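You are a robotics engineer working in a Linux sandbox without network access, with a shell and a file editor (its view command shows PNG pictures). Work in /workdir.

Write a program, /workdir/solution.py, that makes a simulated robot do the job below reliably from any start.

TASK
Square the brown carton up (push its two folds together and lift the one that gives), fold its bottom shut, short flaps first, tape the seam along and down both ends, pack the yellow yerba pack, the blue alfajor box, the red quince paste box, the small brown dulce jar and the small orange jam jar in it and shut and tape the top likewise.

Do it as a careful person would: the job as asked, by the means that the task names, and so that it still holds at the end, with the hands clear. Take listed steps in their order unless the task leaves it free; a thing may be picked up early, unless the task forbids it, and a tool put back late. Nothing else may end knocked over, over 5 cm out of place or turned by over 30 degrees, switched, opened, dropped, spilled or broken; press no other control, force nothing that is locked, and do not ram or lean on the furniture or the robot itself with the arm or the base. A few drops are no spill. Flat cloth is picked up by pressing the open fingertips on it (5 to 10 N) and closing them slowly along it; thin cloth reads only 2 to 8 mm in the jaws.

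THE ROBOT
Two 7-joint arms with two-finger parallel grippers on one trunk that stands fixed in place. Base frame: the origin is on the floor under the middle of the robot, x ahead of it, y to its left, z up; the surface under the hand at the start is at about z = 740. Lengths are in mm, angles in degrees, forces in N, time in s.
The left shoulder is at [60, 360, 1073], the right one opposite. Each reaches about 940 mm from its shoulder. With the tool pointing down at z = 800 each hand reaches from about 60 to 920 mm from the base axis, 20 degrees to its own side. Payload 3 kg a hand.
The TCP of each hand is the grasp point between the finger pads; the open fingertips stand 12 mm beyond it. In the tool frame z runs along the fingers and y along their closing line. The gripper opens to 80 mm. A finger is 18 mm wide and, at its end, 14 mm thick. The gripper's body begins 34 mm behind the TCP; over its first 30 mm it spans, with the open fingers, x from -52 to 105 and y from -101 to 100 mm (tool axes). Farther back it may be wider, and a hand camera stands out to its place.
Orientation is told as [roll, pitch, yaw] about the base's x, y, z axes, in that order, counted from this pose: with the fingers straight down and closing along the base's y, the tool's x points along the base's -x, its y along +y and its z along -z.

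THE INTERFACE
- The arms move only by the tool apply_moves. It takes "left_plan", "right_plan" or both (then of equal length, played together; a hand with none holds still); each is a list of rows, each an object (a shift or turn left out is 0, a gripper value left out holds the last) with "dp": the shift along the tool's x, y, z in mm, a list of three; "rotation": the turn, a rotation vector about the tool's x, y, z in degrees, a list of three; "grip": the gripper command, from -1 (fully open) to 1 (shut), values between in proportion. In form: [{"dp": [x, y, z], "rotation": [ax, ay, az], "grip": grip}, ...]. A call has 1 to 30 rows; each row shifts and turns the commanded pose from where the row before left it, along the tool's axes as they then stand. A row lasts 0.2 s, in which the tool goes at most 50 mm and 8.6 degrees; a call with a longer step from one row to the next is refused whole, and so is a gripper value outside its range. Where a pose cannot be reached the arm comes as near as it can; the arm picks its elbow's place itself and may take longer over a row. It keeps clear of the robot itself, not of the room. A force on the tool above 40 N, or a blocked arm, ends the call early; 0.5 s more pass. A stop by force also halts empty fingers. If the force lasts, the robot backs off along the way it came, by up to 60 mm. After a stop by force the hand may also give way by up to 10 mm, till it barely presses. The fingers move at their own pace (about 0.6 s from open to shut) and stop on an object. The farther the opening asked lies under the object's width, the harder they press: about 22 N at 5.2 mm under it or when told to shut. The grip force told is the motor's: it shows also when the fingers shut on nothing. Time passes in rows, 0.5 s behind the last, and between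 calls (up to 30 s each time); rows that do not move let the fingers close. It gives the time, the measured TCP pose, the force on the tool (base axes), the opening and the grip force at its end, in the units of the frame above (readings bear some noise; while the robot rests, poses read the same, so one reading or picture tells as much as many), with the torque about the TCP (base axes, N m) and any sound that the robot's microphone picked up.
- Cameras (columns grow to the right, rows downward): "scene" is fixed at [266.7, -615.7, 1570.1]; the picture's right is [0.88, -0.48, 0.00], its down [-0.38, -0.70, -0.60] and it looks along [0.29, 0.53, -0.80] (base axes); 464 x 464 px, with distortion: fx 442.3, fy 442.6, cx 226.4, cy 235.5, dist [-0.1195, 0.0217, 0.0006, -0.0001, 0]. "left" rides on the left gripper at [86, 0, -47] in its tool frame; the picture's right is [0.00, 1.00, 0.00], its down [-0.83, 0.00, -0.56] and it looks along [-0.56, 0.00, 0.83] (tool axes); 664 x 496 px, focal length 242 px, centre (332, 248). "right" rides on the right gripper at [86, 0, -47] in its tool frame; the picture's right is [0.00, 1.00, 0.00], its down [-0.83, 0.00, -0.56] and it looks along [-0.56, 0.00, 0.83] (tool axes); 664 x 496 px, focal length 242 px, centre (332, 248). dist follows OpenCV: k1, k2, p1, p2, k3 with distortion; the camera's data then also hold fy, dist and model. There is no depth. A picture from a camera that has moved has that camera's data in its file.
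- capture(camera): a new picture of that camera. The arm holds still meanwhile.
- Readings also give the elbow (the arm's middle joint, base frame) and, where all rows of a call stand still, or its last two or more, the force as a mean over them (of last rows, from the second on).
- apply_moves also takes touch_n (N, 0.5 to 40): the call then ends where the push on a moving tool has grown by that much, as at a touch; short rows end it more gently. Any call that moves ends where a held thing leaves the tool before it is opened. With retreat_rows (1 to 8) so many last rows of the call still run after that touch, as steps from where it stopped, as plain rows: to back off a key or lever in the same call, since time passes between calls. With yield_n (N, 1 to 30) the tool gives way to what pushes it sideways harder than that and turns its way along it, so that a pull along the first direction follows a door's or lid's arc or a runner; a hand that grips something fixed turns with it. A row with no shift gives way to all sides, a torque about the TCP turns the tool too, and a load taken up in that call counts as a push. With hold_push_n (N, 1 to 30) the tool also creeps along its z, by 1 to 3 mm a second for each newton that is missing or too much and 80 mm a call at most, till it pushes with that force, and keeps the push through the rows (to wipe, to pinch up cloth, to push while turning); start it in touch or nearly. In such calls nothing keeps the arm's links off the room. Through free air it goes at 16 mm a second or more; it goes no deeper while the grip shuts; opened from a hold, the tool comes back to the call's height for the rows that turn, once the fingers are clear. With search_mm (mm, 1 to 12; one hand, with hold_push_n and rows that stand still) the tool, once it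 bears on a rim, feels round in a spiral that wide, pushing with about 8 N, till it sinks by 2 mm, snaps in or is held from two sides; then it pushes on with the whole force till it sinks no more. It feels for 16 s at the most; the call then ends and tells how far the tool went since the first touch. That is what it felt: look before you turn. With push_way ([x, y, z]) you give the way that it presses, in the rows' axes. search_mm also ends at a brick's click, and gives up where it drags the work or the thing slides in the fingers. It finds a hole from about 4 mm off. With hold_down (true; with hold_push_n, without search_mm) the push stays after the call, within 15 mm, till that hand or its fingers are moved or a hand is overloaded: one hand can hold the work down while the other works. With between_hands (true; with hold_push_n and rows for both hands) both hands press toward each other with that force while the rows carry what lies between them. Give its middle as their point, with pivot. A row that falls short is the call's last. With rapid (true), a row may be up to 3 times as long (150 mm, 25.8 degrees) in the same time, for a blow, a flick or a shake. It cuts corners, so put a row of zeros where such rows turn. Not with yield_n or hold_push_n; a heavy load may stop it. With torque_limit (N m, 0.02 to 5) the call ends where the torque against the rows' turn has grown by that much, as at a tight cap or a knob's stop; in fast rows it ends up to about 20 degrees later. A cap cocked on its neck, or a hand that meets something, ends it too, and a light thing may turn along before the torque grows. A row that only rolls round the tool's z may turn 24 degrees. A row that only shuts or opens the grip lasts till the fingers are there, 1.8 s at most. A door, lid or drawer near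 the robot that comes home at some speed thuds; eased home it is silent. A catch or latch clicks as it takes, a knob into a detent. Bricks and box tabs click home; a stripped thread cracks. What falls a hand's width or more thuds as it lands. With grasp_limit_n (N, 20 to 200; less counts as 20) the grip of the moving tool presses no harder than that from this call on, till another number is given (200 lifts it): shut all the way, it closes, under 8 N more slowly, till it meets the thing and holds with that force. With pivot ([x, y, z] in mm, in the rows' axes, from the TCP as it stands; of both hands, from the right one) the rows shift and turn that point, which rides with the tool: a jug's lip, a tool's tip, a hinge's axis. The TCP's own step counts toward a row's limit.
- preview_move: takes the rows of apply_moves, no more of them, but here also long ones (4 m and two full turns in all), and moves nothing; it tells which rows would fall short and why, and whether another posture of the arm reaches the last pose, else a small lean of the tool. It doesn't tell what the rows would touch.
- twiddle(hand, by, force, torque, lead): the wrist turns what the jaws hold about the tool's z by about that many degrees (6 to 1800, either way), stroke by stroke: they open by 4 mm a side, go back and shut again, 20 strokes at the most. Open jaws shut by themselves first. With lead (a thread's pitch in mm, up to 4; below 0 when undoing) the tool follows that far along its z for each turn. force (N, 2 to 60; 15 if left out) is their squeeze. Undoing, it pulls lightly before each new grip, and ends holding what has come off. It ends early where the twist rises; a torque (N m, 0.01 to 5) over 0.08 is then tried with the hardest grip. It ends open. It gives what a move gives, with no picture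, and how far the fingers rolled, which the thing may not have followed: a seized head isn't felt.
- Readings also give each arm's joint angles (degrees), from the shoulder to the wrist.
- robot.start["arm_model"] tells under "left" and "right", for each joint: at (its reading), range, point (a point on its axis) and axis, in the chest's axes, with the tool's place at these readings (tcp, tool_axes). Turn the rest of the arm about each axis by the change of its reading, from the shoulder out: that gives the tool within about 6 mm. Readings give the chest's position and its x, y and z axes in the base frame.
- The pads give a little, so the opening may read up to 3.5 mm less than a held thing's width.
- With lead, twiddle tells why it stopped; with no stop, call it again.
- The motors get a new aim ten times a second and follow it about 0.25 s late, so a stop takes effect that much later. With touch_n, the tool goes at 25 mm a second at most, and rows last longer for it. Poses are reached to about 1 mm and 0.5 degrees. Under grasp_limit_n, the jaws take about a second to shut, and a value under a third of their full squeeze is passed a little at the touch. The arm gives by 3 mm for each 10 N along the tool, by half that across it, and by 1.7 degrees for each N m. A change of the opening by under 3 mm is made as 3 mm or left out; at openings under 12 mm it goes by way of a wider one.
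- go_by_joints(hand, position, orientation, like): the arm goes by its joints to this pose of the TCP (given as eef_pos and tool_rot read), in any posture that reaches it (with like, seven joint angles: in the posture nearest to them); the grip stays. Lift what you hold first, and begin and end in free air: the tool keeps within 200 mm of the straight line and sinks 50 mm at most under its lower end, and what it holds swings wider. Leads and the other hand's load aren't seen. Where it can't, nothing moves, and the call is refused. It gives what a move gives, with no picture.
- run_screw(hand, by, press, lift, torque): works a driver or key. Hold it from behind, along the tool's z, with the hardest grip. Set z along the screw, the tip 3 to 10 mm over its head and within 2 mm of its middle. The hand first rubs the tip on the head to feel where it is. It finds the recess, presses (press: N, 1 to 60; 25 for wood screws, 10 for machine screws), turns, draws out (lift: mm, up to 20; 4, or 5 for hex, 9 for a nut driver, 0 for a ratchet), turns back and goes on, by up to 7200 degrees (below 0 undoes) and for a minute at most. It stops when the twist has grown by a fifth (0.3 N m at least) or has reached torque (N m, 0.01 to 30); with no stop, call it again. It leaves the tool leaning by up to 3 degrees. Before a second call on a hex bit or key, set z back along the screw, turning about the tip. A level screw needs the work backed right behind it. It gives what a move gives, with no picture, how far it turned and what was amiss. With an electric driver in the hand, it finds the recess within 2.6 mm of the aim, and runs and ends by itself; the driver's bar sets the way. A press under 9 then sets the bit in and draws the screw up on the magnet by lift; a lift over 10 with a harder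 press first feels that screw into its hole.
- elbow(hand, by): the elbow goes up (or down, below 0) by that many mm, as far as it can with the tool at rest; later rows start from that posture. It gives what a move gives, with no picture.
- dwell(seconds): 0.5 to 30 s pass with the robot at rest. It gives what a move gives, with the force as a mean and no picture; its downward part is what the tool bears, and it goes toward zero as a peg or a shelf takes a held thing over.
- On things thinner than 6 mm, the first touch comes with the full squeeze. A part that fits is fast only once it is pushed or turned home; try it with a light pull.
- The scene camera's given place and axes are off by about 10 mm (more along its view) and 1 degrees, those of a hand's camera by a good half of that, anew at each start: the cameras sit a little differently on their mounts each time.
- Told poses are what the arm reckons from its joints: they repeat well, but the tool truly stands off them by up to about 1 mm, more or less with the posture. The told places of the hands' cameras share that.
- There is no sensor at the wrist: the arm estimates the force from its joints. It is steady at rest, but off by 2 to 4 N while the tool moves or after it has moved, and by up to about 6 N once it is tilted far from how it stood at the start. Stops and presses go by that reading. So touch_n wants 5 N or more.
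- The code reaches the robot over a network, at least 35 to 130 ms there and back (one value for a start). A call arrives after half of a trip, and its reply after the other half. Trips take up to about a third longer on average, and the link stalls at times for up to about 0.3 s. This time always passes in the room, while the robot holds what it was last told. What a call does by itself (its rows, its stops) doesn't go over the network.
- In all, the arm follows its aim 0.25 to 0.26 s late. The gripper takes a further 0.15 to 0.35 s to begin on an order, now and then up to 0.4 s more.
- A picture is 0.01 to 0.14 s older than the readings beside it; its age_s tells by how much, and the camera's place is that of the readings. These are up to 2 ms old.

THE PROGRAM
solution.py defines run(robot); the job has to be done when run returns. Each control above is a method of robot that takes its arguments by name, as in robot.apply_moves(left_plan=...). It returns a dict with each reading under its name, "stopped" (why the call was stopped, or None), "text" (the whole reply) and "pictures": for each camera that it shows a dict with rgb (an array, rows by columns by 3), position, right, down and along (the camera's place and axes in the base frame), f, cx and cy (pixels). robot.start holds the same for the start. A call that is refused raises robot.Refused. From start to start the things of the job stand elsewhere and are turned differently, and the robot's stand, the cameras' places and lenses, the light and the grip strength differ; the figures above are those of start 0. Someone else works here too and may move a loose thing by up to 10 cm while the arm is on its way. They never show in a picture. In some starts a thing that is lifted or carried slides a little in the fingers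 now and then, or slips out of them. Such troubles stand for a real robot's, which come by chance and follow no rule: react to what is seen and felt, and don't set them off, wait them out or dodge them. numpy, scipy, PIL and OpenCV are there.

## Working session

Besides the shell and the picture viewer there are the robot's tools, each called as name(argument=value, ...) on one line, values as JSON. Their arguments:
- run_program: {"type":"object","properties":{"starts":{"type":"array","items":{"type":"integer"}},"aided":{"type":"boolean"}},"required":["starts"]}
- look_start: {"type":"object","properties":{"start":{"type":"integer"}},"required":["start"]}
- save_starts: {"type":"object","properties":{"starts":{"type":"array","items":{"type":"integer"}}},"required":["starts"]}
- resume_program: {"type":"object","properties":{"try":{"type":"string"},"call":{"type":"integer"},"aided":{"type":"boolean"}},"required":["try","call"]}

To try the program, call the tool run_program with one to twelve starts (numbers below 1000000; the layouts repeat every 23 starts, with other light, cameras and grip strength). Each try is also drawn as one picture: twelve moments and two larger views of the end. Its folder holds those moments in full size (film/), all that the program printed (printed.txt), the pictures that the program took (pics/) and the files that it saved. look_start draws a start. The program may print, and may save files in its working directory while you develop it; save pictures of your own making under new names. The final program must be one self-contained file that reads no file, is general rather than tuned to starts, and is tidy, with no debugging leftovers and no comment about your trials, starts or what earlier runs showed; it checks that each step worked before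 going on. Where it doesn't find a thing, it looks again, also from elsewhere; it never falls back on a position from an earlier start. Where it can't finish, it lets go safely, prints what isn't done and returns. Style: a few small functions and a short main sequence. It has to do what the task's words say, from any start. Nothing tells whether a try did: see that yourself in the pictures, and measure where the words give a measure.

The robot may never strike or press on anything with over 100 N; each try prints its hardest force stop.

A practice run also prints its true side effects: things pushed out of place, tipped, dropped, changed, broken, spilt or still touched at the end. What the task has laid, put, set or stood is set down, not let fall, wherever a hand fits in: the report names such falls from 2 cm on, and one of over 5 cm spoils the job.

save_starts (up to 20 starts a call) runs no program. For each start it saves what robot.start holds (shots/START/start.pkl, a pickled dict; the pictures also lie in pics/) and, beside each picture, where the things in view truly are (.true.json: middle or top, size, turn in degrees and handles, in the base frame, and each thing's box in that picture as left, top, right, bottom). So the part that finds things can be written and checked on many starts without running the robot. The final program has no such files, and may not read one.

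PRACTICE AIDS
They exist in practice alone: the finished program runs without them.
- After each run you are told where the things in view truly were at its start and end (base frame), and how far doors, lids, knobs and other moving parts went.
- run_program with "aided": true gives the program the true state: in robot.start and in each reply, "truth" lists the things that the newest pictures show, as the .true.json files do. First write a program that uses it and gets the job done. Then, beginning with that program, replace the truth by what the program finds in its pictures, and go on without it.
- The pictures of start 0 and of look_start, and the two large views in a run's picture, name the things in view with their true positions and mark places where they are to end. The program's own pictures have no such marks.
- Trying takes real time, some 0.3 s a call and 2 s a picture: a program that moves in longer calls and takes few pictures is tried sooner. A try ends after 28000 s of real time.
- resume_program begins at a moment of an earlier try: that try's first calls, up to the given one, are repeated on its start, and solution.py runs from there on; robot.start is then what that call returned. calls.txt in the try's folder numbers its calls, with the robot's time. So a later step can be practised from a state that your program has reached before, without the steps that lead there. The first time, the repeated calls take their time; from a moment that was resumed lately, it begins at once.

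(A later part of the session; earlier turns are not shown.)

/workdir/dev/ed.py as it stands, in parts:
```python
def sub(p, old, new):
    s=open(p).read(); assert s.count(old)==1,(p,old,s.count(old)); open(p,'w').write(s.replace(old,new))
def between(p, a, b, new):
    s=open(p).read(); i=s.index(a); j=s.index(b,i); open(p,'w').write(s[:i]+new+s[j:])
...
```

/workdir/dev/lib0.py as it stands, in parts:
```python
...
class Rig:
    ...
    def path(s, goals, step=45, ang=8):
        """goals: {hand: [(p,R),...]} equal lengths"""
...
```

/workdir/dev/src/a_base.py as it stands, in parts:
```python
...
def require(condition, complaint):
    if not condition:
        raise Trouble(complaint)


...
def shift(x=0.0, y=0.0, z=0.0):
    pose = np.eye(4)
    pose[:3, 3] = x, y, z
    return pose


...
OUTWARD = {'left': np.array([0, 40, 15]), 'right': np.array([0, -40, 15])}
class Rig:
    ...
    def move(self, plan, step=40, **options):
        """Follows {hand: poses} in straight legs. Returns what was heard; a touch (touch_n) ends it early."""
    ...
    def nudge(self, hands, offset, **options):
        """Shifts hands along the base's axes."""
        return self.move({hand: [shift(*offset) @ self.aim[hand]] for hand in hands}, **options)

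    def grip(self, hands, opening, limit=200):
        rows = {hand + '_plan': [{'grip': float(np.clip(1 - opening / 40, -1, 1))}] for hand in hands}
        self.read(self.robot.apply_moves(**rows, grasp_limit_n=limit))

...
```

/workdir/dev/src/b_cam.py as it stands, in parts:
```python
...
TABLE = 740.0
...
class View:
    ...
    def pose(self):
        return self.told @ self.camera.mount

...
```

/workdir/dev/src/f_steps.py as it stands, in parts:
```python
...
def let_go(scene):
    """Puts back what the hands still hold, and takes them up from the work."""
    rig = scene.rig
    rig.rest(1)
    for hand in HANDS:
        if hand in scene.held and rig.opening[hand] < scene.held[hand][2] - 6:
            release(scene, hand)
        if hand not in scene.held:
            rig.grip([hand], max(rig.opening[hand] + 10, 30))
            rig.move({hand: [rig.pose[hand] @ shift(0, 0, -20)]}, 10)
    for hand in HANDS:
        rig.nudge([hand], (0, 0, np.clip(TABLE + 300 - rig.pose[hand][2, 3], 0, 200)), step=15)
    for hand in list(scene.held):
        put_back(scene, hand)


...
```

```bash
cd /workdir/runs && ls -d 108_* && for s in 3010 3002; do echo == $s; cat 108_start$s/printed.txt | head -30; grep -n -i -B2 -A3 "stretch\|short" 108_start$s/log.txt | cut -c1-260 | head -40; done
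```

```text
108_start2006
108_start2016
108_start3002
108_start3007
108_start3009
108_start3010
108_start3014
108_start3019
== 3010
Trying to tape the bottom: dropped on purpose.
Trying to tape the bottom: an arm fell short of its aim.
Trying to tape the bottom: an arm fell short of its aim.
Trying to tape the bottom: an arm fell short of its aim.
Trying to tape the bottom: an arm fell short of its aim.
Trying to tape the bottom: an arm fell short of its aim.
Trying to tape the bottom: an arm fell short of its aim.
failed at tape the bottom 289 Trouble('gave up')
137-F 139 carton [ 541. -170.   95.] [-0. -0.  1.  0.] [0.84] err [-2.3  0.7] 0.0 Bb0 Bf0 Bl0 Br-0 Tb-0 Tf0 Tl0 Tr-0 w90
138-DONE 2 fmax 13
139:STEP 3 fold the short bottom flaps 139
140-  140 apply [12,15,15,97,12,67,-88] [-3,-28,-6,145,13,61,-85] lr [1,-1,1] [-1,1,-1] 80.0 80.0 
141-  141 go_by left [0,-2,1] [-1,1,-1] 80.0 80.0 
142-  142 go_by left [0,-3,0] [-1,1,-1] 80.0 80.0 
--
265-  259 apply [44,22,-1,93,0,65,75] l [-1,-2,-1] [-2,0,-3] 80.0 45.0 
266-  260 apply [-26,68,2,25,6,104,-155] r [-1,-2,-1] [-1,0,-4] 80.0 45.0 
267:TROUBLE ['right hand out of reach, approached as far as the arm can: row 4 (row 4: the arm is stretched; short by 8.0 mm and 0.0 degrees)'] [44. 22. -1. 93.  0. 65. 75.] [ -26.   68.    2.   25.    6.  104. -155.] [[153.0, 249.0], [153.0, 249.0]]
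268-  261 dwell  [-1,-2,0] [-2,0,-3] 80.0 45.0 
269-  262 apply [44,22,-1,93,0,65,75] l [-1,-2,-1] [-2,0,-3] 80.0 45.0 
270-  263 apply [44,21,-1,91,0,68,75] l [-1,-1,-2] [-2,0,-3] 80.0 45.0 
--
273-  266 apply [44,21,-1,91,0,68,75] l [-1,-1,-2] [-2,1,-2] 80.0 55.0 
274-  267 apply [-26,66,4,26,5,105,-154] r [-1,-2,0] [-1,1,-1] 80.0 55.0 
275:TROUBLE ['right hand out of reach, approached as far as the arm can: row 2 (row 2: the arm is stretched; short by 13.0 mm and 0.0 degrees)'] [44. 21. -1. 91.  0. 68. 75.] [ -26.   66.    4.   26.    5.  105. -154.] [[153.0, 249.0], [153.0, 249.0]]
276-  268 dwell  [-1,-2,0] [-1,1,-1] 80.0 55.0 
277-  269 apply [44,21,-1,91,0,68,75] l [-1,-2,0] [-1,1,-1] 80.0 55.0 
278-  270 apply [44,21,-1,89,0,70,75] l [-1,-2,0] [-2,0,-1] 80.0 55.0 
279-  271 apply [-26,66,4,26,5,105,-155] r [-1,-1,0] [-2,1,-1] 80.0 65.0 
280-  272 apply [-27,65,4,26,5,105,-154] r [-1,-1,0] [-2,0,-2] 80.0 65.0 
281:TROUBLE ['right hand out of reach, approached as far as the arm can: row 1 (row 1: the arm is stretched; short by 8.0 mm and 0.0 degrees)'] [44. 21. -1. 89.  0. 70. 75.] [ -27.   65.    4.   26.    5.  105. -154.] [[153.0, 250.0], [153.0, 250.0]]
282-  273 dwell  [-1,-1,0] [-2,0,-2] 80.0 65.0 
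283-  274 apply [44,21,-1,89,0,70,75] l [-1,-1,0] [-2,0,-2] 80.0 65.0 
284-  275 apply [44,20,-1,87,0,73,75] l [0,-1,-1] [-2,0,-2] 80.0 65.0 
285-  276 apply [-26,65,4,26,5,105,-154] r [0,-1,-1] [-2,0,-2] 80.0 75.0 
286-  277 apply [-26,67,4,23,5,106,-154] r [0,-1,0] [-2,0,-1] 80.0 75.0 
287:TROUBLE ['right hand out of reach, approached as far as the arm can: row 1 (row 1: the arm is stretched; short by 8.0 mm and 0.0 degrees)'] [44. 20. -1. 87.  0. 73. 75.] [ -26.   67.    4.   23.    5.  106. -154.] [[153.0, 252.0], [153.0, 252.0]]
288-  278 dwell  [0,-1,0] [-2,-1,-1] 80.0 75.0 
289-  279 apply [44,20,-1,87,0,73,75] l [0,-1,0] [-2,0,-1] 80.0 75.0 
290-  280 apply [44,20,-1,84,0,76,75] l [0,-2,-1] [-2,0,-1] 80.0 75.0 
--
293-  283 apply [44,20,-1,84,0,76,75] l [0,-2,-1] [-2,0,-2] 80.0 80.0 
294-  284 apply [-27,65,4,25,5,107,-154] r [0,-2,-1] [-1,0,-2] 80.0 80.0 
295:TROUBLE ['right hand out of reach, approached as far as the arm can: row 2 (row 2: the arm is stretched; short by 15.0 mm and 0.0 degrees)'] [44. 20. -1. 84.  0. 76. 75.] [ -27.   65.    4.   25.    5.  107. -154.] [[153.0, 253.0], [153.0, 253.0]]
296-  285 dwell  [0,-2,-1] [-1,0,-2] 80.0 80.0 
297-  286 apply [44,20,-1,84,0,76,75] l [0,-2,-1] [-1,0,-2] 80.0 80.0 
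298-  287 apply [44,20,-1,81,0,79,75] l [0,-2,-1] [-2,0,-2] 80.0 80.0 
299-  288 apply [-27,64,4,25,5,107,-154] r [0,-2,-1] [-2,0,-2] 80.0 80.0 
== 3002
Trying to tape the bottom: dropped on purpose.
Trying to tape the bottom: an arm fell short of its aim.
Trying to tape the bottom: an arm fell short of its aim.
Trying to tape the bottom: an arm fell short of its aim.
Trying to tape the bottom: an arm fell short of its aim.
Trying to tape the bottom: an arm fell short of its aim.
Trying to tape the bottom: an arm fell short of its aim.
failed at tape the bottom 293 Trouble('gave up')
138-F 140 carton [ 514. -164.   90.] [-1. -0.  1. -2.] [0.79] err [-0.8  1.4] 0.1 Bb0 Bf0 Bl0 Br-0 Tb0 Tf0 Tl0 Tr-0 w90
139-DONE 2 fmax 17
140:STEP 3 fold the short bottom flaps 140
141-  141 apply [8,10,20,104,13,65,-88] [-5,-34,-4,149,14,62,-84] lr [0,4,-1] [0,-2,-2] 80.2 80.2 
142-  142 go_by left [4,0,1] [0,-2,-1] 80.2 80.2 
143-  143 go_by left [3,0,-1] [0,-1,-1] 80.2 80.2 
--
262-  257 apply [40,20,3,96,-1,64,77] l [3,0,-2] [-1,-3,-2] 79.8 44.8 
263-  258 apply [-29,67,10,27,5,99,-130] r [3,1,-1] [-1,0,-2] 79.8 44.8 
264:TROUBLE ['right hand out of reach, approached as far as the arm can: row 5 (row 5: the arm is stretched; short by 15.0 mm and 0.0 degrees)'] [40. 20.  3. 96. -1. 64. 77.] [ -29.   67.   10.   27.    5.   99. -130.] [[153.0, 262.0], [153.0, 262.0]]
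265-  259 dwell  [3,1,-1] [-1,0,-2] 79.8 44.8 
266-  260 apply [40,20,3,96,-1,64,77] l [3,1,-1] [-1,0,-2] 79.8 44.8 
267-  261 apply [40,19,3,95,-1,66,77] l [2,3,0] [-1,-1,-2] 79.8 44.8 
--
270-  264 apply [40,19,3,95,-1,66,77] l [2,2,-1] [-2,-2,-2] 79.8 55.1 
271-  265 apply [-31,63,13,32,3,98,-129] r [1,0,0] [-1,0,0] 79.8 55.1 
272:TROUBLE ['right hand out of reach, approached as far as the arm can: row 2 (row 2: the arm is stretched; short by 14.0 mm and 0.0 degrees)'] [40. 19.  3. 95. -1. 66. 77.] [ -31.   63.   13.   32.    3.   98. -129.] [[153.0, 267.0], [153.0, 267.0]]
273-  266 dwell  [1,0,0] [-1,0,-1] 79.8 55.1 
274-  267 apply [40,19,3,95,-1,66,77] l [1,0,0] [-1,0,-1] 79.8 55.1 
275-  268 apply [40,18,3,93,-1,69,77] l [2,0,-1] [-1,0,0] 79.8 55.1 
--
278-  271 apply [40,18,3,93,-1,69,77] l [2,0,-1] [1,1,-1] 79.8 65.0 
279-  272 apply [-30,64,13,26,3,102,-129] r [2,0,-1] [0,-1,-1] 79.8 65.0 
280:TROUBLE ['right hand out of reach, approached as far as the arm can: row 2 (row 2: the arm is stretched; short by 13.0 mm and 0.0 degrees)'] [40. 18.  3. 93. -1. 69. 77.] [ -30.   64.   13.   26.    3.  102. -129.] [[153.0, 263.0], [153.0, 263.0]]
281-  273 dwell  [2,0,-1] [0,-1,-2] 79.8 65.0 
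282-  274 apply [40,18,3,93,-1,69,77] l [2,0,-1] [0,-1,-1] 79.8 65.0 
283-  275 apply [40,18,3,90,-1,72,77] l [2,1,0] [0,-1,-1] 79.8 65.0 
--
286-  278 apply [40,18,3,90,-1,72,77] l [2,0,0] [1,-2,-1] 79.8 74.9 
287-  279 apply [-30,65,14,24,3,104,-129] r [3,0,0] [1,0,-1] 79.8 74.9 
288:TROUBLE ['right hand out of reach, approached as far as the arm can: row 2 (row 2: the arm is stretched; short by 12.0 mm and 0.0 degrees)'] [40. 18.  3. 90. -1. 72. 77.] [ -30.   65.   14.   24.    3.  104. -129.] [[153.0, 263.0], [153.0, 263.0]]
289-  280 dwell  [3,0,0] [1,0,-1] 79.8 74.9 
290-  281 apply [40,18,3,90,-1,72,77] l [3,0,0] [2,0,-1] 79.8 74.9 
291-  282 apply [40,17,3,88,-1,75,77] l [1,2,0] [1,0,-1] 79.8 74.9 
--
294-  285 apply [40,17,3,88,-1,75,77] l [2,0,0] [0,-1,-1] 79.8 80.2 
295-  286 apply [-30,62,14,27,3,103,-129] r [2,0,0] [-1,-1,-1] 79.8 80.2 
296:TROUBLE ['right hand out of reach, approached as far as the arm can: row 2 (row 2: the arm is stretched; short by 11.0 mm and 0.0 degrees)'] [40. 17.  3. 88. -1. 75. 77.] [ -30.   62.   14.   27.    3.  103. -129.] [[153.0, 265.0], [153.0, 265.0]]
297-  287 dwell  [2,0,0] [-1,-1,-1] 79.8 80.2 
298-  288 apply [40,17,3,88,-1,75,77] l [2,0,0] [-1,-1,0] 79.8 80.2 
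```

```bash
cd /workdir/dev && cat src/x_dev.py | cut -c1-220; cat ed.py
```

```text
import json, pickle, base64, time, traceback
np.set_printoptions(suppress=True, precision=1, linewidth=200)
TRUE = {'carton': 'brown carton', 'leaflet': 'carton leaflet', 'tape gun': 'red tape gun', 'tray': 'green parts tray', 'yerba pack': 'yellow yerba pack', 'alfajor box': 'blue alfajor box',
        'quince box': 'red quince paste box', 'dulce jar': 'small brown dulce jar', 'jam jar': 'small orange jam jar'}
LOG = open('log.txt', 'w')
def log(*a): print(*a, file=LOG, flush=True)
class Spy:
    def __init__(self, robot, n):
        self.r, self.start, self.Refused, self.n, self.T, self.seen, self.pics = robot, robot.start, robot.Refused, n, {}, {}, {}
        self.note(robot.start); self.fmax = 0
    def note(self, rep):
        self.last = rep; self.grip = rep.get('right_grip_force', getattr(self, 'grip', 0))
        for t in rep.get('truth', []): self.T[t['name']] = t; self.seen[t['name']] = self.n
    def __getattr__(self, name):
        def call(**k):
            self.n += 1
            try: rep = getattr(self.r, name)(**k)
            except self.Refused as e: log('REFUSED', self.n, name, str(e)[:200], {a: np.round(b).tolist() for a, b in k.items() if a in ('position', 'like')}); raise
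            self.note(rep)
            if name == 'capture': self.pics[self.n] = dict(self.T)
            else:
                f = [np.round(rep[h + '_wrist_force']).astype(int).tolist() for h in HANDS]; self.fmax = max(self.fmax, *norm(np.array(f)))
                heard = [l for l in rep['text'].splitlines() if l.startswith('heard')]
                log(' ', self.n, name[:5], *[str(np.round(rep[h + '_joint angles']).astype(int).tolist()).replace(' ', '') for h in HANDS if h + '_plan' in k and name == 'apply_moves'], ''.join(h[0] for h in HANDS if h +
            return rep
        return call
def flaps(T):
    return ' '.join(n.split()[3][0].upper() + n.split()[2][0] + f"{t['now']:.0f}" for n, t in sorted(T.items(), key=lambda i: i[0].split()[::-1]) if n.startswith('brown carton') and n.endswith('flap') and 'now' in t) + \
        ''.join(f" w{t['now']:.0f}" for n, t in T.items() if n == 'brown carton left wall' and 'now' in t)
_spot, _find = Scene.spot, Scene.recognise
Scene.qs = []
def spot(self, thing, views, anywhere):
    RECORDS.append(dict(dump(self, 0), name=thing.name, anywhere=anywhere, truth=dict(self.rig.robot.T), seen=dict(self.rig.robot.seen), views=[v.tag for v in views]))
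    r = _spot(self, thing, views, anywhere); self.qs.append(round(float(r[2]), 2)); return r
RECORDS, _look = [], Scene.look
def look(self, hand):
    v = _look(self, hand); v.tag = (len(self.rig.robot.pics), hand, cv2.imencode('.png', v.robot)[1].tobytes()); return v
Scene.look = look
def find(self, thing, views):
    self.qs = []; spy = self.rig.robot
    try: return _find(self, thing, views)
    finally:
        t = spy.T.get(TRUE[thing.name]); err = ''
        if t and thing.pose is not None:
            d = apply(inv(thing.pose), t['centre'])[:2]; a = wrap(t['yaw'] - heading(thing.pose), 180)
            if thing.name == 'carton':
                if thing.model is tube_parts: a = wrap(a + 90, 180)
                else:
                    w = [apply(inv(thing.pose), spy.T[n]['centre'])[:2] for n in ('brown carton', 'brown carton back wall', 'brown carton left wall', 'brown carton right wall') if spy.n - spy.seen.get(n, -9) < 2]
                    d = np.mean([p - np.sign(p) * ([0, 81.75] if abs(p[1]) > abs(p[0]) else [121.75, 0]) for p in w], 0) if w else d
            err = f"err {d} {0 if 'jar' in thing.name else a:.1f}" + (f" age{spy.n - spy.seen[t['name']]}" if spy.n - spy.seen[t['name']] > 1 else '')
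        log('F', spy.n, thing.name, None if thing.pose is None else np.round([*thing.pose[:2, 3], heading(thing.pose)]), np.round(thing.shape) if len(thing.shape) else '', self.qs, err, flaps(spy.T) if thing.name == 'car
Scene.spot, Scene.recognise = spot, find
_cs = Scene.choose_site
def cs(self, *a):
    s = _cs(self, *a); log('SITE', np.round([*s[:2, 3], heading(s)])); return s
Scene.choose_site = cs
_move = Rig.move
def _loud_move(self, plan, *a, **k):
    try: return _move(self, plan, *a, **k)
    except Trouble: log('TROUBLE', [l[:260] for l in self.reply['text'].splitlines() if 'short' in l or 'stop' in l][:2], self.q['left'].round(), self.q['right'].round(), [np.round(self.gaps(h, self.q[h][None], [])).rave
Rig.move = _loud_move
def dump(scene, k):
    return dict(k=k, n=scene.rig.robot.n, edge=scene.edge, left=None if scene.table is None else int(scene.table[:, 1].max()) + 6, cams={h: (c.mount, c.gain) for h, c in scene.cameras.items()}, things={n: (t.pose if t.on
                last={n: t.pose for n, t in scene.things.items()}, height=None if scene.carton.model is tube_parts else scene.carton.model(0, 0, 0, 0)[0][:, 2].max(), aim=scene.rig.aim)
def restore(scene, S):
    scene.edge, scene.top = S['edge'], TABLE; scene.rig.aim = S['aim']; left = S.get('left', 400)
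    scene.table = box(range(scene.edge, scene.edge + 800, 6), range(left - 1200, left, 6), [TABLE])
    for h, c in scene.cameras.items(): c.mount, c.gain = S['cams'][h]
    for n, t in scene.things.items(): t.pose, t.shape = S['things'][n]; t.on_table = t.pose is not None
    if S['height']: scene.carton.model = standing(int(S['height']))
def logged(f):
    def g(*a):
        r = f(*a); log('V', f.__name__, np.round(np.array(r, float), 2).tolist()); return r
    return g
tape_shares, seen_inside, edge_contrast = logged(tape_shares), logged(seen_inside), logged(edge_contrast)
def in_hand(rig):
    if not IN_HAND: return
    spy = rig.robot; spy.capture(camera='right'); t = spy.T['red tape gun']; G = inv(rig.pose['right'] @ inv(GUN_GRASP))
    log('G', spy.n, apply(G, t['centre']) - [0, 0, 29], apply(G, t['handles'][0]) - [-93, -17, 29], 'grip', spy.grip)
_follow = Rig.follow
def follow(self, strokes):
    heard = _follow(self, strokes)
    if len(self.load['right']) and any('right' in plan for _, plan in strokes): in_hand(self)
    return heard
Rig.follow = follow
_reach = Scene.reach
def reach(self, *a):
    self.qs = []; _reach(self, *a); log('R', self.qs)
Scene.reach = reach
RESUME, LAST, IN_HAND = None, 99, True
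def run(robot):
    S = RESUME and pickle.loads(base64.b64decode(RESUME))
    spy = Spy(robot, S['n'] if S else 0); scene = Scene(Rig(spy)); t0 = time.time()
    if S: restore(scene, S)
    def loud(step):
        def f(*a):
            try: step(*a)
            except Trouble as e: log('RETRY', spy.n, e); raise
        return f
    try:
        for k, (name, step, *details) in enumerate(STEPS):
            if S and k < S['k']: continue
            if k > LAST: break
            pickle.dump(dump(scene, k), open(f'state{k}.pkl', 'wb')); log('STEP', k, name, spy.n); spy.fmax = 0
            require(succeeds(scene, name, loud(step), *details), 'gave up')
            log('DONE', k, f'fmax {spy.fmax:.0f}')
        print('all done', spy.n, round(time.time() - t0))
    except Exception as e:
        log('FAILED', '' if isinstance(e, Trouble) else traceback.format_exc()[-900:]); print('failed at', name, spy.n, repr(e)[:200])
        for c in ('left', 'right', 'scene'): spy.capture(camera=c)
    open('npics.txt', 'w').write(str(len(spy.pics)))
    pickle.dump(RECORDS, open('records.pkl', 'wb'))
_ts = taping_strokes
def taping_strokes(height, press=0, longer=0):
    if longer or press: log('L', press, round(longer, 1))
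    return _ts(height, press, longer)
_take = take
def take(scene, thing):
    h = _take(scene, thing); log('H', thing.name, h, scene.rig.opening['left']); return h
def sub(p, old, new):
    s=open(p).read(); assert s.count(old)==1,(p,old,s.count(old)); open(p,'w').write(s.replace(old,new))
def between(p, a, b, new):
    s=open(p).read(); i=s.index(a); j=s.index(b,i); open(p,'w').write(s[:i]+new+s[j:])
A,B,C,D,E,F,X=('/workdir/dev/src/'+n+'.py' for n in ('a_base','b_cam','c_things','d_scene','e_plans','f_steps','x_dev'))
```

```bash
cd /workdir/dev && grep -n "nudge" src/*.py; cat src/c_things.py src/d_scene.py
```

```text
src/a_base.py:339:    def nudge(self, hands, offset, **options):
src/a_base.py:390:                self.nudge([hand], OUTWARD[hand])
src/f_steps.py:537:        rig.nudge([hand], (0, 0, np.clip(TABLE + 300 - rig.pose[hand][2, 3], 0, 200)), step=15)


# ---------------------------------------------------------------- the things, as convex parts above the table

# the colour that is looked for, length, width and height, in the order of packing
GOODS = {'yerba pack': ('yellow', 115, 55, 60), 'alfajor box': ('blue', 110, 52, 52), 'quince box': ('red', 75, 32, 45),
         'dulce jar': ('white', 51, 51, 68), 'jam jar': ('orange', 51, 51, 68)}
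TRAY_FLOOR = 5
LYING = shift(0, 0, TRAY_FLOOR + 25) @ ry(90) @ shift(0, 0, -TRAY_FLOOR - 34)       # lays a jar down, its lid towards x
BOTTOM_UP, UPRIGHT = 181, 101       # the height of the walls' upper edge


def tube_parts(angle):
    """The carton on a long wall, opened by the angle; y points to the fold that stays down, x to the top flaps."""
    def walls(half, inset):
        rise = shift(0, -160 * cos(angle), 160 * sin(angle))
        frames = ((shift(0, 120, 3.5) @ rx(180), 240), (shift(0, -120, 3.5) @ rx(180 - angle), 160),
                  (rise @ shift(0, -120, 3.5), 240), (rise @ shift(0, 120, 3.5) @ rx(-angle), 160))
        return np.vstack([apply(frame, box((-half, half), (inset, length - inset), (0, 3.5)))
                          for frame, length in frames])
    return [walls(130.5, 3), walls(50.5, 0)]


def standing(height):
    """The standing carton, x along it, by how far its upper flaps are folded in: left, right, far and near."""
    def ring(long, short, zs):
        return np.vstack([box((-long, long), (-83.3, 83.3), zs), box((-123, 123), (-short, short), zs)])

    def parts(*angles):
        hinges = ((0, 81.75, 117.5, 0.5), (180, 81.75, 117.5, 0.5), (-90, 122, 77, -3), (90, 122, 77, -3))
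        return [np.vstack([ring(119.5, 80, (height - UPRIGHT, height)), ring(113, 76, [0])])] + [
            apply(rz(yaw) @ shift(0, out, height + up) @ rx(angle), box((-half, half), (-1.75, 1.75), (0, 81)))
            for (yaw, out, half, up), angle in zip(hinges, angles)]
    return parts


class Thing:
    """Something on the table: its colour, the parts that have it, the boxes to keep clear of, and where it was seen."""

    def __init__(self, name, colour, model, boxes=None, shape=(), turn=90, size=None):
        self.name, self.colour, self.model, self.fixed, self.shape, self.turn = name, colour, model, boxes, shape, turn
        self.size, self.pose, self.on_table = size, None, False
        self.home = None                            # from where it was taken, until it is put back
        self.left_at = None                         # where the hand was when the thing last left it

    def boxes(self):
        corners = np.vstack(self.model(*self.shape))
        local = self.fixed or [(np.eye(4), *zip(corners.min(0), corners.max(0)))]
        return [(self.pose @ frame, *spans) for frame, *spans in local]

    def middle(self):
        return np.mean([apply(frame, box(*spans)) for frame, *spans in self.boxes()], (0, 1))


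def good(name, toppled=False):
    """A good as it stands or, if that makes a difference, on its side; a jar then lies along x."""
    colour, length, width, height = GOODS[name]
    if toppled and height > width + 10:
        length, width, height = max(length, height), width if 'jar' in name else height, width
    top, half = TRAY_FLOOR + height, np.array([[-length, length], [-width, width]]) / 2
    shown, boxes = box(*half - [-0.7, 0.7], (TRAY_FLOOR + 1, top - 1)), [(np.eye(4), *half, (0, top))]
    if length == width:
        shown = drum(0, 0, width / 2 - 1, (top - (4 if colour == 'white' else 28), top - 2.5))
        boxes = [(rz(yaw), half[0], 0.42 * half[1], (0, top)) for yaw in range(0, 180, 45)]
    elif 'jar' in name:
        colour, shown = 'amber or white', apply(LYING, drum(0, 0, width / 2 - 1, TRAY_FLOOR + np.array([1, length - 1])))
    return Thing(name, colour, lambda: [shown], boxes, turn=90 * (length > width), size=(length, width, height))


def tape_gun(overturned=False):
    """Its handle and its roll's hub are red. When it lies overturned, its steel plate hides most of the hub."""
    frame, handle = np.eye(4), box((-152, -23.8), (-27, -7), (16, 44))
    parts = [drum(36.3, 9.3, 38, (53.4, 53.9)), handle]
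    if overturned:
        frame, hub = shift(0, 0, 56) @ ry(-3.7) @ rx(180), drum(36.3, 9.3, 38, (4, 4.5))
        parts = [apply(frame, handle), apply(frame, hub[hub[:, 1] > 25])]
    boxes = [(frame, (-153, -20), (-30, -4), (0, 45)), (frame, (-19, 89), (-45, 63), (0, 58)),
             (frame, (80, 153), (-63, 10), (0, 58))]
    return Thing('tape gun', 'red', lambda: parts, boxes, turn=180)


def inventory():
    tray = [np.vstack([drum(x, y, 15, (0, 12)) for x in (-85, 85) for y in (-135, 135)])]
    return [Thing('carton', 'card', tube_parts, shape=(2,), turn=50),
            Thing('leaflet', 'white', lambda: [apply(ry(36), box((0, 2), (-210, 210), (0, 328)))],
                  [(ry(36), (0, 60), (-210, 210), (0, 328))], turn=20),
            tape_gun(), *map(good, GOODS), Thing('tray', 'green', lambda: tray)]


# ---------------------------------------------------------------- knowing where things are

# places of the left and the right camera for looking round: x, y, z, yaw and pitch of the hand
LOOKOUTS = [((400, 200, 1250, 0, 15), (400, -300, 1250, 0, 15)),
            ((580, 20, 1200, 70, 0), (560, -600, 1200, 90, 10)),
            ((580, 200, 1170, 0, 15), (500, -600, 1170, 0, 15)),
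            ((600, 400, 1200, -90, 10), (540, -130, 1200, -70, 0)),
            ((520, 100, 1180, -40, -10), (520, -400, 1180, 10, -12)),
            ((380, 180, 1130, -30, -10), (380, -330, 1130, 20, -10))]


class Scene:
    """The robot's idea of the table and of what is on it."""

    def __init__(self, rig):
        self.rig, self.cameras = rig, {hand: Camera() for hand in HANDS}
        self.things = {thing.name: thing for thing in inventory()}
        self.carton, self.gun = self.things['carton'], self.things['tape gun']
        self.edge, self.top = 250, TABLE + 220      # until it is surveyed, the table counts as full
        self.table = None                           # points all over its top
        self.begun = set()                          # the goods whose packing has been tried
        self.held = {}                              # hand: the thing, the hand's poses at and over it, and its width

    def others(self, *left_out):
        return [thing for thing in self.things.values() if thing.on_table and thing not in left_out]

    def blocks(self, *left_out, table=True):
        top = [block(np.eye(4), (self.edge, 1400), (-1100, 600), (600, self.top))]
        return top * table + [block(*extent) for thing in self.others(*left_out) for extent in thing.boxes()]

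    def look(self, hand):
        """A picture from a hand's camera, with its own fingers and the other arm masked."""
        rig, other = self.rig, other_hand(hand)
        view = View(self.cameras[hand], rig.robot.capture(camera=hand)['pictures'][hand])
        gap = rig.opening[hand] / 2
        own = [np.vstack([box((-11, 11), side * (gap + np.array([-3, 17])), [14]),
                          box((-13, 15), side * (gap + np.array([-3, 30])), [-38])]) for side in (-1, 1)]
        centres, radii = balls(other, rig.q[other], rig.load[other])
        view.mask_robot([apply(rig.pose[hand], points) for points in own + [box((-20, 0), (-100, 100), (-36, -34))]],
                        np.column_stack([centres, radii + 12]))
        return view

    def look_round(self):
        views = []
        for places in LOOKOUTS:
            poses = [place(x, y, z, yaw) @ ry(pitch) @ DOWN @ shift(-86, 0, 47) for x, y, z, yaw, pitch in places]
            self.rig.travel([(40, {hand: [pose] for hand, pose in zip(HANDS, poses)})], self.blocks())
            views += [self.look(hand) for hand in HANDS]
        return views

    def survey(self):
        """Calibrates the cameras, and finds the table's edges and all things."""
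        self.rig.grip(HANDS, 80)
        views = self.look_round()
        calibrate(views, list(self.cameras.values()))
        self.edge = 120 + table_edge(views, place(120, -200, TABLE, 0))
        left = 600 - table_edge(views, place(650, 600, TABLE, -90))
        self.table = box(range(self.edge, self.edge + 800, 6), range(left - 1200, left, 6), [TABLE])
        half_hidden = [thing for thing in self.things.values() if not self.recognise(thing, views)]
        for thing in half_hidden:
            self.find(thing, views)
        self.top = TABLE

    def watch(self, thing, hands=HANDS, turn=0):
        """Pictures of a thing from above and from the side of each hand."""
        x, y, z = thing.middle()
        wide, height, plan = thing is self.carton, max(2 * z - TABLE + 90, TABLE + 320), {}
        for hand in hands:
            yaw = {'left': -110, 'right': 70}[hand] * wide + turn
            poses = [place(x, y, height, yaw + aside) @ shift(-60 - 170 * wide - back) @ ry(-15 * wide) @ DOWN
                     for back in (0, 100) for aside in (0, 20, -20, 40, -40, 60, -60)]
            plan[hand] = [next((pose for pose in poses if margin_of(hand, [pose], self.blocks()) > 12), poses[0])]
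        self.approach([(40, plan)], 80)
        return [self.look(hand) for hand in hands]

    def spot(self, thing, views, anywhere):
        """Fits a thing to the views, leaving out what other things hide."""
        for view in views:
            def distance(item): return norm(item.middle() - view.pose[:3, 3])
            screens = [other for other in self.others(thing) if other.middle()[2] > TABLE + 12
                       and (anywhere or distance(other) < distance(thing))]
            corners = [apply(frame, box(*spans)) for other in screens for frame, *spans in other.boxes()]
            view.hidden = view.robot | view.cover(corners)
        area, guess = self.table[:, :2] if anywhere else None, np.eye(4) if thing.pose is None else thing.pose
        pose, shape, quality = locate(views, thing.colour, thing.model, guess, thing.shape, area, thing.turn)
        doubt = 0 if thing.pose is None else norm((pose - guess)[:2, 3]) / 2500     # things seldom get far
        return pose if thing.turn else shift(*pose[:3, 3]), shape, quality - doubt

    def recognise(self, thing, views):
        """Brings a thing's place and shape up to date, if the views show it well enough. Returns whether they do."""
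        found = [] if thing.pose is None else [self.spot(thing, views, False)]
        if not found or found[0][2] < 0.6:
            found.append(self.spot(thing, views, True))
        pose, shape, quality = max(found, key=lambda result: result[2])
        shown = quality > (0.25 if thing.name == 'leaflet' else 0.45)
        if shown:
            thing.pose, thing.shape, thing.on_table = pose, shape, True
        return shown

    def find(self, thing, views=None, hands=HANDS):
        """Recognises a thing, looking again from elsewhere if need be. Returns the views."""
        for turn in (0, 30, -30, None):
            if turn != 0 or not views:
                views = self.look_round() if thing.pose is None or turn is None else self.watch(thing, hands, turn)
            if self.recognise(thing, views):
                return views
        raise Trouble(f'the {thing.name} is not to be found')

    def identify(self, forms):
        """Looks round for a thing that may have fallen. Returns the form that it has now, and the views."""
        name, views, fits = forms[0].name, self.look_round(), []
        before = self.things[name]
        before.on_table = False
        for view in views:                          # the floor has the colours of the jars and the gun
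            view.robot = view.robot | (1 - view.cover([self.table]))
        for form in forms:
            form.pose = before.pose
            fits.append((*self.spot(form, views, True), form))
        pose, _, quality, form = max(fits, key=lambda found: found[2])
        require(quality > 0.3, f'the {name} is not to be found')
        self.things[name], form.pose, form.on_table = form, pose, True
        return form, views

    def expect(self, pose=None, model=None, shape=None):
        """Looks for the carton as a step should have left it. Returns the views."""
        carton = self.carton
        before = carton.pose, carton.model, carton.shape
        after = [old if new is None else new for old, new in zip(before, (pose, model, shape))]
        carton.pose, carton.model, carton.shape = after
        try:
            return self.find(carton)
        except Trouble:
            carton.pose, carton.model, carton.shape = before
            raise

    def approach(self, strokes, opening, *touched, kept=(), then=()):
        """Takes the hands round everything to where the strokes begin; empty ones are set to the opening."""
        empty = [hand for hand in joined(strokes) if hand not in (*kept, *self.held)]
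        if empty:
            self.rig.grip(empty, opening)
        self.rig.travel(strokes, self.blocks(), self.blocks(*touched), kept, then)

    def reach(self, strokes, opening):
        """Approaches the carton, and makes sure that it has not been moved meanwhile."""
        carton, seen = self.carton, self.carton.pose
        self.approach(strokes, opening, carton)
        views = [self.look(hand) for hand in HANDS]
        pose, _, quality = self.spot(carton, views, False)
        if quality < 0.4:
            pose, _, quality = self.spot(carton, views, True)
        if quality > 0.4 and apart(pose, seen) > 12:
            self.find(carton)
            require(apart(carton.pose, seen) < 8, 'the carton has been moved')
            self.approach(strokes, opening, carton)

    def choose_site(self, places, costs, tasks, spheres, slide=None):
        """The best of the places (x, y, yaw) for tasks in the carton's frame: clear of all things, and in reach."""
        def margins(site):
            if slide is not None:
                way = [blend(self.carton.pose, site, f) for f in np.linspace(0, 1, 9)]
                gaps = [least_gap(swept([pose], slide), things) for pose in way]
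                yield 30 + 3 * (min(gaps) - min(gaps[0], 10))
            for k, strokes in enumerate(list(tasks)):       # the task that turned a place down last is tried first
                tasks.insert(0, tasks.pop(k))
                yield 1.5 * best_courses(at(site, strokes), everything)[0] + 3

        things, everything = self.blocks(self.carton, table=False) + BODY[1:], self.blocks(self.carton)
        spheres = np.vstack([spheres] + [swept(poses, HAND_BALLS) for task in tasks for poses in joined(task).values()])
        sites = [place(x, y, TABLE, yaw) for x, y, yaw in places]
        hopes = np.array([min(least_gap(swept([site], spheres), things), 30) for site in sites]) - costs
        best, chosen = -999, None
        for k in np.argsort(-hopes):
            value = hopes[k]
            for margin in margins(sites[k]) if value > best else ():
                value = min(value, margin - costs[k])
                if value <= best:
                    break
            if value > best:
                best, chosen = value, sites[k]
        return chosen
```

```bash
cd /workdir/dev && python3 - <<'EOF'
import sys; sys.path.insert(0,'/workdir/dev')
from ed import *
between(A, "    def nudge(self, hands, offset, **options):", "    def grip(self, hands", '''    def nudge(self, hand, offset, step=40):
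        """Shifts a hand along the base's axes, as far as its arm reaches."""
        try:
            self.move({hand: [shift(*offset) @ self.aim[hand]]}, step)
        except Trouble:
            require(not self.reply['stopped'], self.reply['stopped'])

''')
sub(A, "self.nudge([hand], OUTWARD[hand])", "self.nudge(hand, OUTWARD[hand])")
sub(F, "            rig.move({hand: [rig.pose[hand] @ shift(0, 0, -20)]}, 10)\n", "            rig.aim[hand] = rig.pose[hand]\n            rig.nudge(hand, -20 * rig.pose[hand][:3, 2], 10)\n")
sub(F, "rig.nudge([hand], (0, 0, np.clip(TABLE + 300 - rig.pose[hand][2, 3], 0, 200)), step=15)", "rig.nudge(hand, (0, 0, np.clip(TABLE + 300 - rig.pose[hand][2, 3], 0, 200)), 15)")
EOF
awk 'length>120{print FILENAME": "FNR": "length}' src/[a-f]_*.py; cat src/e_plans.py | sed -n 150,272p
```

```text
src/c_things.py: 66: 121
src/e_plans.py: 184: 121
                (40, 97, 45, 4), (65, 97, 45, 4), (88, 97, 45, 4))
    plan = {'left': [rz(-90) @ bridge(far) for far, *_ in stations],
            'right': [rz(90) @ end_push(r, near, lean, UPRIGHT, -5, 0, -10) for _, near, r, lean in stations]}
    return [(20, {hand: [raised(poses[0], 70), poses[0]] for hand, poses in plan.items()}), (7, part(plan, 1)),
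            (10, {'right': [shift(*d) @ plan['right'][-1] for d in ((-10, -5, 30), (-20, -55, 75), (-20, -150, 115))]})]


def top_sides_strokes():
    """The right long flap takes the short ones over from the left hand, which then folds the other long flap.

    The fingertips rub down the flaps as they push, which keeps the carton from sliding away.
    """
    def pushes(lean, *stations):
        return [side_push(r, angle, UPRIGHT, lean) for r, angle in stations]

    def back(lean):
        return pushes(lean, (48, 70), (48, 50), (48, 30)) + [shift(0, 60, 100) @ side_push(58, 20, UPRIGHT, lean)]

    fold = (72, -50), (75, -30), (72, -10), (66, 10), (61, 30), (58, 45), (54, 70), (48, 89)
    right, left, held = [rz(180) @ pose for pose in pushes(42, *fold)], pushes(25, *fold), rz(-90) @ bridge(88)
    return [(25, {'right': [shift(0, -20, 90) @ right[0], right[0]]}), (8, {'right': right[1:6]}),
            (12, {'left': [shift(0, 10, 50) @ held, shift(0, 80, 130) @ held, raised(left[0], 90)]}),
            (8, {'right': right[6:]}), (8, {'left': left}),
            (12, {'left': back(25), 'right': [rz(180) @ pose for pose in back(42)]})]


# the hand leans so that the handle lies against its camera; else the roll's weight would turn the gun in the fingers
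GUN_GRASP = shift(-38, -17, 29) @ ry(-19) @ DOWN
GUN_BALLS = np.array([(-138, -17, 29, 20), (-100, -17, 29, 20), (35, 9, 29, 60), (95, -20, 29, 42),
                      (135, -42, 29, 36)], float)


def fetching_strokes(pose):
    grasp = pose @ GUN_GRASP
    return [(40, {'right': [pose @ shift(-45, -17, 160) @ DOWN, raised(grasp, 60), grasp, shift(40, -25, 115) @ grasp]})]


def laying_strokes(start, end, lean, camera, swing):
    """The gun is pinched at its handle's end and lifted till it hangs, turned round, and laid on its plate.

    On the way down the hand leans and runs ahead, so that the gun's nose is dragged and never pushed.
    """
    outwards = spin(lean * unit(np.cross(start[:3, 3] - SHOULDER, (0, 0, 1))))
    hand, over = shift(0, 0, 2 + lean / 3) @ outwards @ rz(heading(start) + camera) @ DOWN, 180 * (start[2, 2] < 0)
    up = [shift(*apply(start, (x, -17, 29))) @ hand @ shift(0, 0, -back)
          for x, back in ((-45, 150), (-130, 60), (-130, 0), (-130, 308))]
    stations = (180, 330), (180, 291), (120, 284), (55, 266), (-20, 226), (-80, 170), (-120, 103), (-140, 29)
    down = [end @ shift(x, -17, z) @ ry((29 - z) / 10) @ rz(camera + over) @ DOWN for x, z in stations]
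    turn = (heading(end) + over - heading(start)) % 360 - 360 * (swing < 0)
    halfway = shift(*(down[0] - up[3])[:3, 3] / 2) @ up[3] @ rz(-turn / 2)
    return [(40, {'right': up}), (15, {'right': [halfway, down[0]]}), (8, {'right': down})]


def taping_strokes(height, press=0, longer=0):
    """The gun's roller goes up the far end, along the seam and down the near end, where the blade cuts the tape.

    On the ends the aim goes ever deeper, because the handle gives way in the fingers. The open left fingertips
    hold both long flaps down: first ahead of the gun and then, having let it by, behind it.
    """
    def gun(*stations):
        return {'right': [shift(x, 0, height + 3.75 + z) @ ry(90 - tilt) @ from_roller for x, z, tilt in stations]}

    def hold(*stations):
        return {'left': [shift(x, y, height + z) @ DOWN for x, y, z in stations]}

    from_roller = rx(90) @ shift(-141.5 - longer, 50.5, -29) @ GUN_GRASP
    return [*at(shift(-90, -150, 30), [(25, gun((150, 40, 0)))]),
            (25, hold((-80, 0, 100), (-80, 0, 70))), (8, hold((-80, 0, 7.75))),
            (20, gun((150, 40, 0), (150, -42, 0))), (6, gun((126 - press, -42, 0), (118 - press, -6, 0))),
            (5, gun((118, 5, 0), (117, 21, 0), (108, 21, 0))), (1.5, gun((108, 2, 0))),
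            (8, hold((-80, 0, 7.75))), (8, gun((102, 9.5, 0), (40, 9.5, 0))),
            (20, hold((-80, 0, 55), (-80, 0, 100), (-60, 190, 110))), (10, gun((-90, 8.5, 30), (-112, 5, 55))),
            (25, hold((60, 190, 110), (60, 50, 60), (60, 0, 35))), (8, hold((60, 0, 7.75))),
            (5, gun((-124, 5, 62), (-140, 3, 65), (-138, -8, 65))),
            (6, gun((press - 122, -12, 65), (press - 114, -40, 65))), (4, gun((press - 113, -42, 45))),
            (10, gun((-165, -40, 42), (-175, 30, 42))), (20, hold((60, 0, 35), (40, 60, 100)))]


# where each good is let down (x, tilt); how it may be held (y, pitch, side); from where to where the shut fingers then
# shove it (x, z, tilt), and how far they open to press it against the end
BOX_HOLDS = ((-8, 12, -1), (-8, 12, 1), (0, 25, -1), (0, 25, 1))
PACKING = {'yerba pack': ((-38, -22), BOX_HOLDS, ((0, 46, 0), (-12, 46, -8)), 80),
           'alfajor box': ((24, 10), ((-16, 8, -1), *BOX_HOLDS), ((-24, 51, -10), (14, 56, 0)), 64),
           'quince box': ((-24, -10), BOX_HOLDS, ((10, 41, 0), (-12, 41, 0)), 0),
           'dulce jar': ((12, 0), ((15, 18, -1), (-15, 6, 1)), (), 0),
           'jam jar': ((12, 0), ((-44, -8, -1), (-44, -16, -1)), (), 0)}
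GRIP_DEPTH = 5


def slot(x, z, tilt, y, pitch, side):
    """The left hand in the carton, closing along it; its camera is to the side, and the tilt swings the tips to x."""
    return shift(x, y * side, z) @ ry(-tilt) @ rz(-90 * side) @ ry(pitch) @ DOWN


def packing_strokes(thing, hold):
    """A good goes into the carton and down to its floor; the hand leaves it, and rises to where it can look in."""
    (x, tilt), (_, width, height) = PACKING[thing.name][0], thing.size
    z = 3.5 + (height - GRIP_DEPTH) * cos(tilt) + width / 2 * abs(sin(tilt))
    entry = [(0, 120, 0)] if tilt else [(0, 145, 0), (x, 125, 0)]   # the hand's body is between the short flaps by then
    return [(20, {'left': [slot(*station, *hold) for station in [(0, 290, 0), *entry, (x, z + 14, tilt)]]}),
            (3, {'left': [slot(x, z - 4, tilt, *hold)]}),
            (15, {'left': [slot(x, z, tilt, *hold) @ shift(0, 0, -25), slot(x / 2, height + 40, 0, *hold)]}),
            (30, {'left': [slot(0, 120, 0, *hold), slot(0, 270, 0, 0, 18, hold[2])]})]


def shoving_strokes(name, hold):
    """The strokes of each push. The alfajor box may creep sideways on an inner flap's edge, so it gets two."""
    (behind, against), side = PACKING[name][2], hold[2]
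    first, *others = [(2, 17, side), (-16, 8, side)][::-side] if name == 'alfajor box' else [hold]
    way = [slot(*station, *first) for station in ((behind[0], GOODS[name][3] + 30, behind[2]), behind, against)]
    return [[(10, {'left': way[:2]}), (5, {'left': way[2:]})],
            *([(8, {'left': [slot(*against, *lane)]})] for lane in others)]


# the hand leans against a jar's axis, so that it is clear of the table both while the jar lies and while it stands;
# with the last grasps it is not, and can only turn the lying jar round
NECK_GRASPS = [(shift(0, 0, TRAY_FLOOR + 55) @ ry(-lean) @ rz(camera) @ DOWN, lean < 80) for lean, camera in (
    (45, 0), (35, 0), (60, 180), (70, 180), (78, 180), (90, 0), (110, 0), (115, 180))]


def righting_poses(start, grasp):
    near = start @ grasp @ shift(0, 0, -60)
    return [raised(near, 70), near, start @ grasp, raised(start @ grasp, 110)]
```

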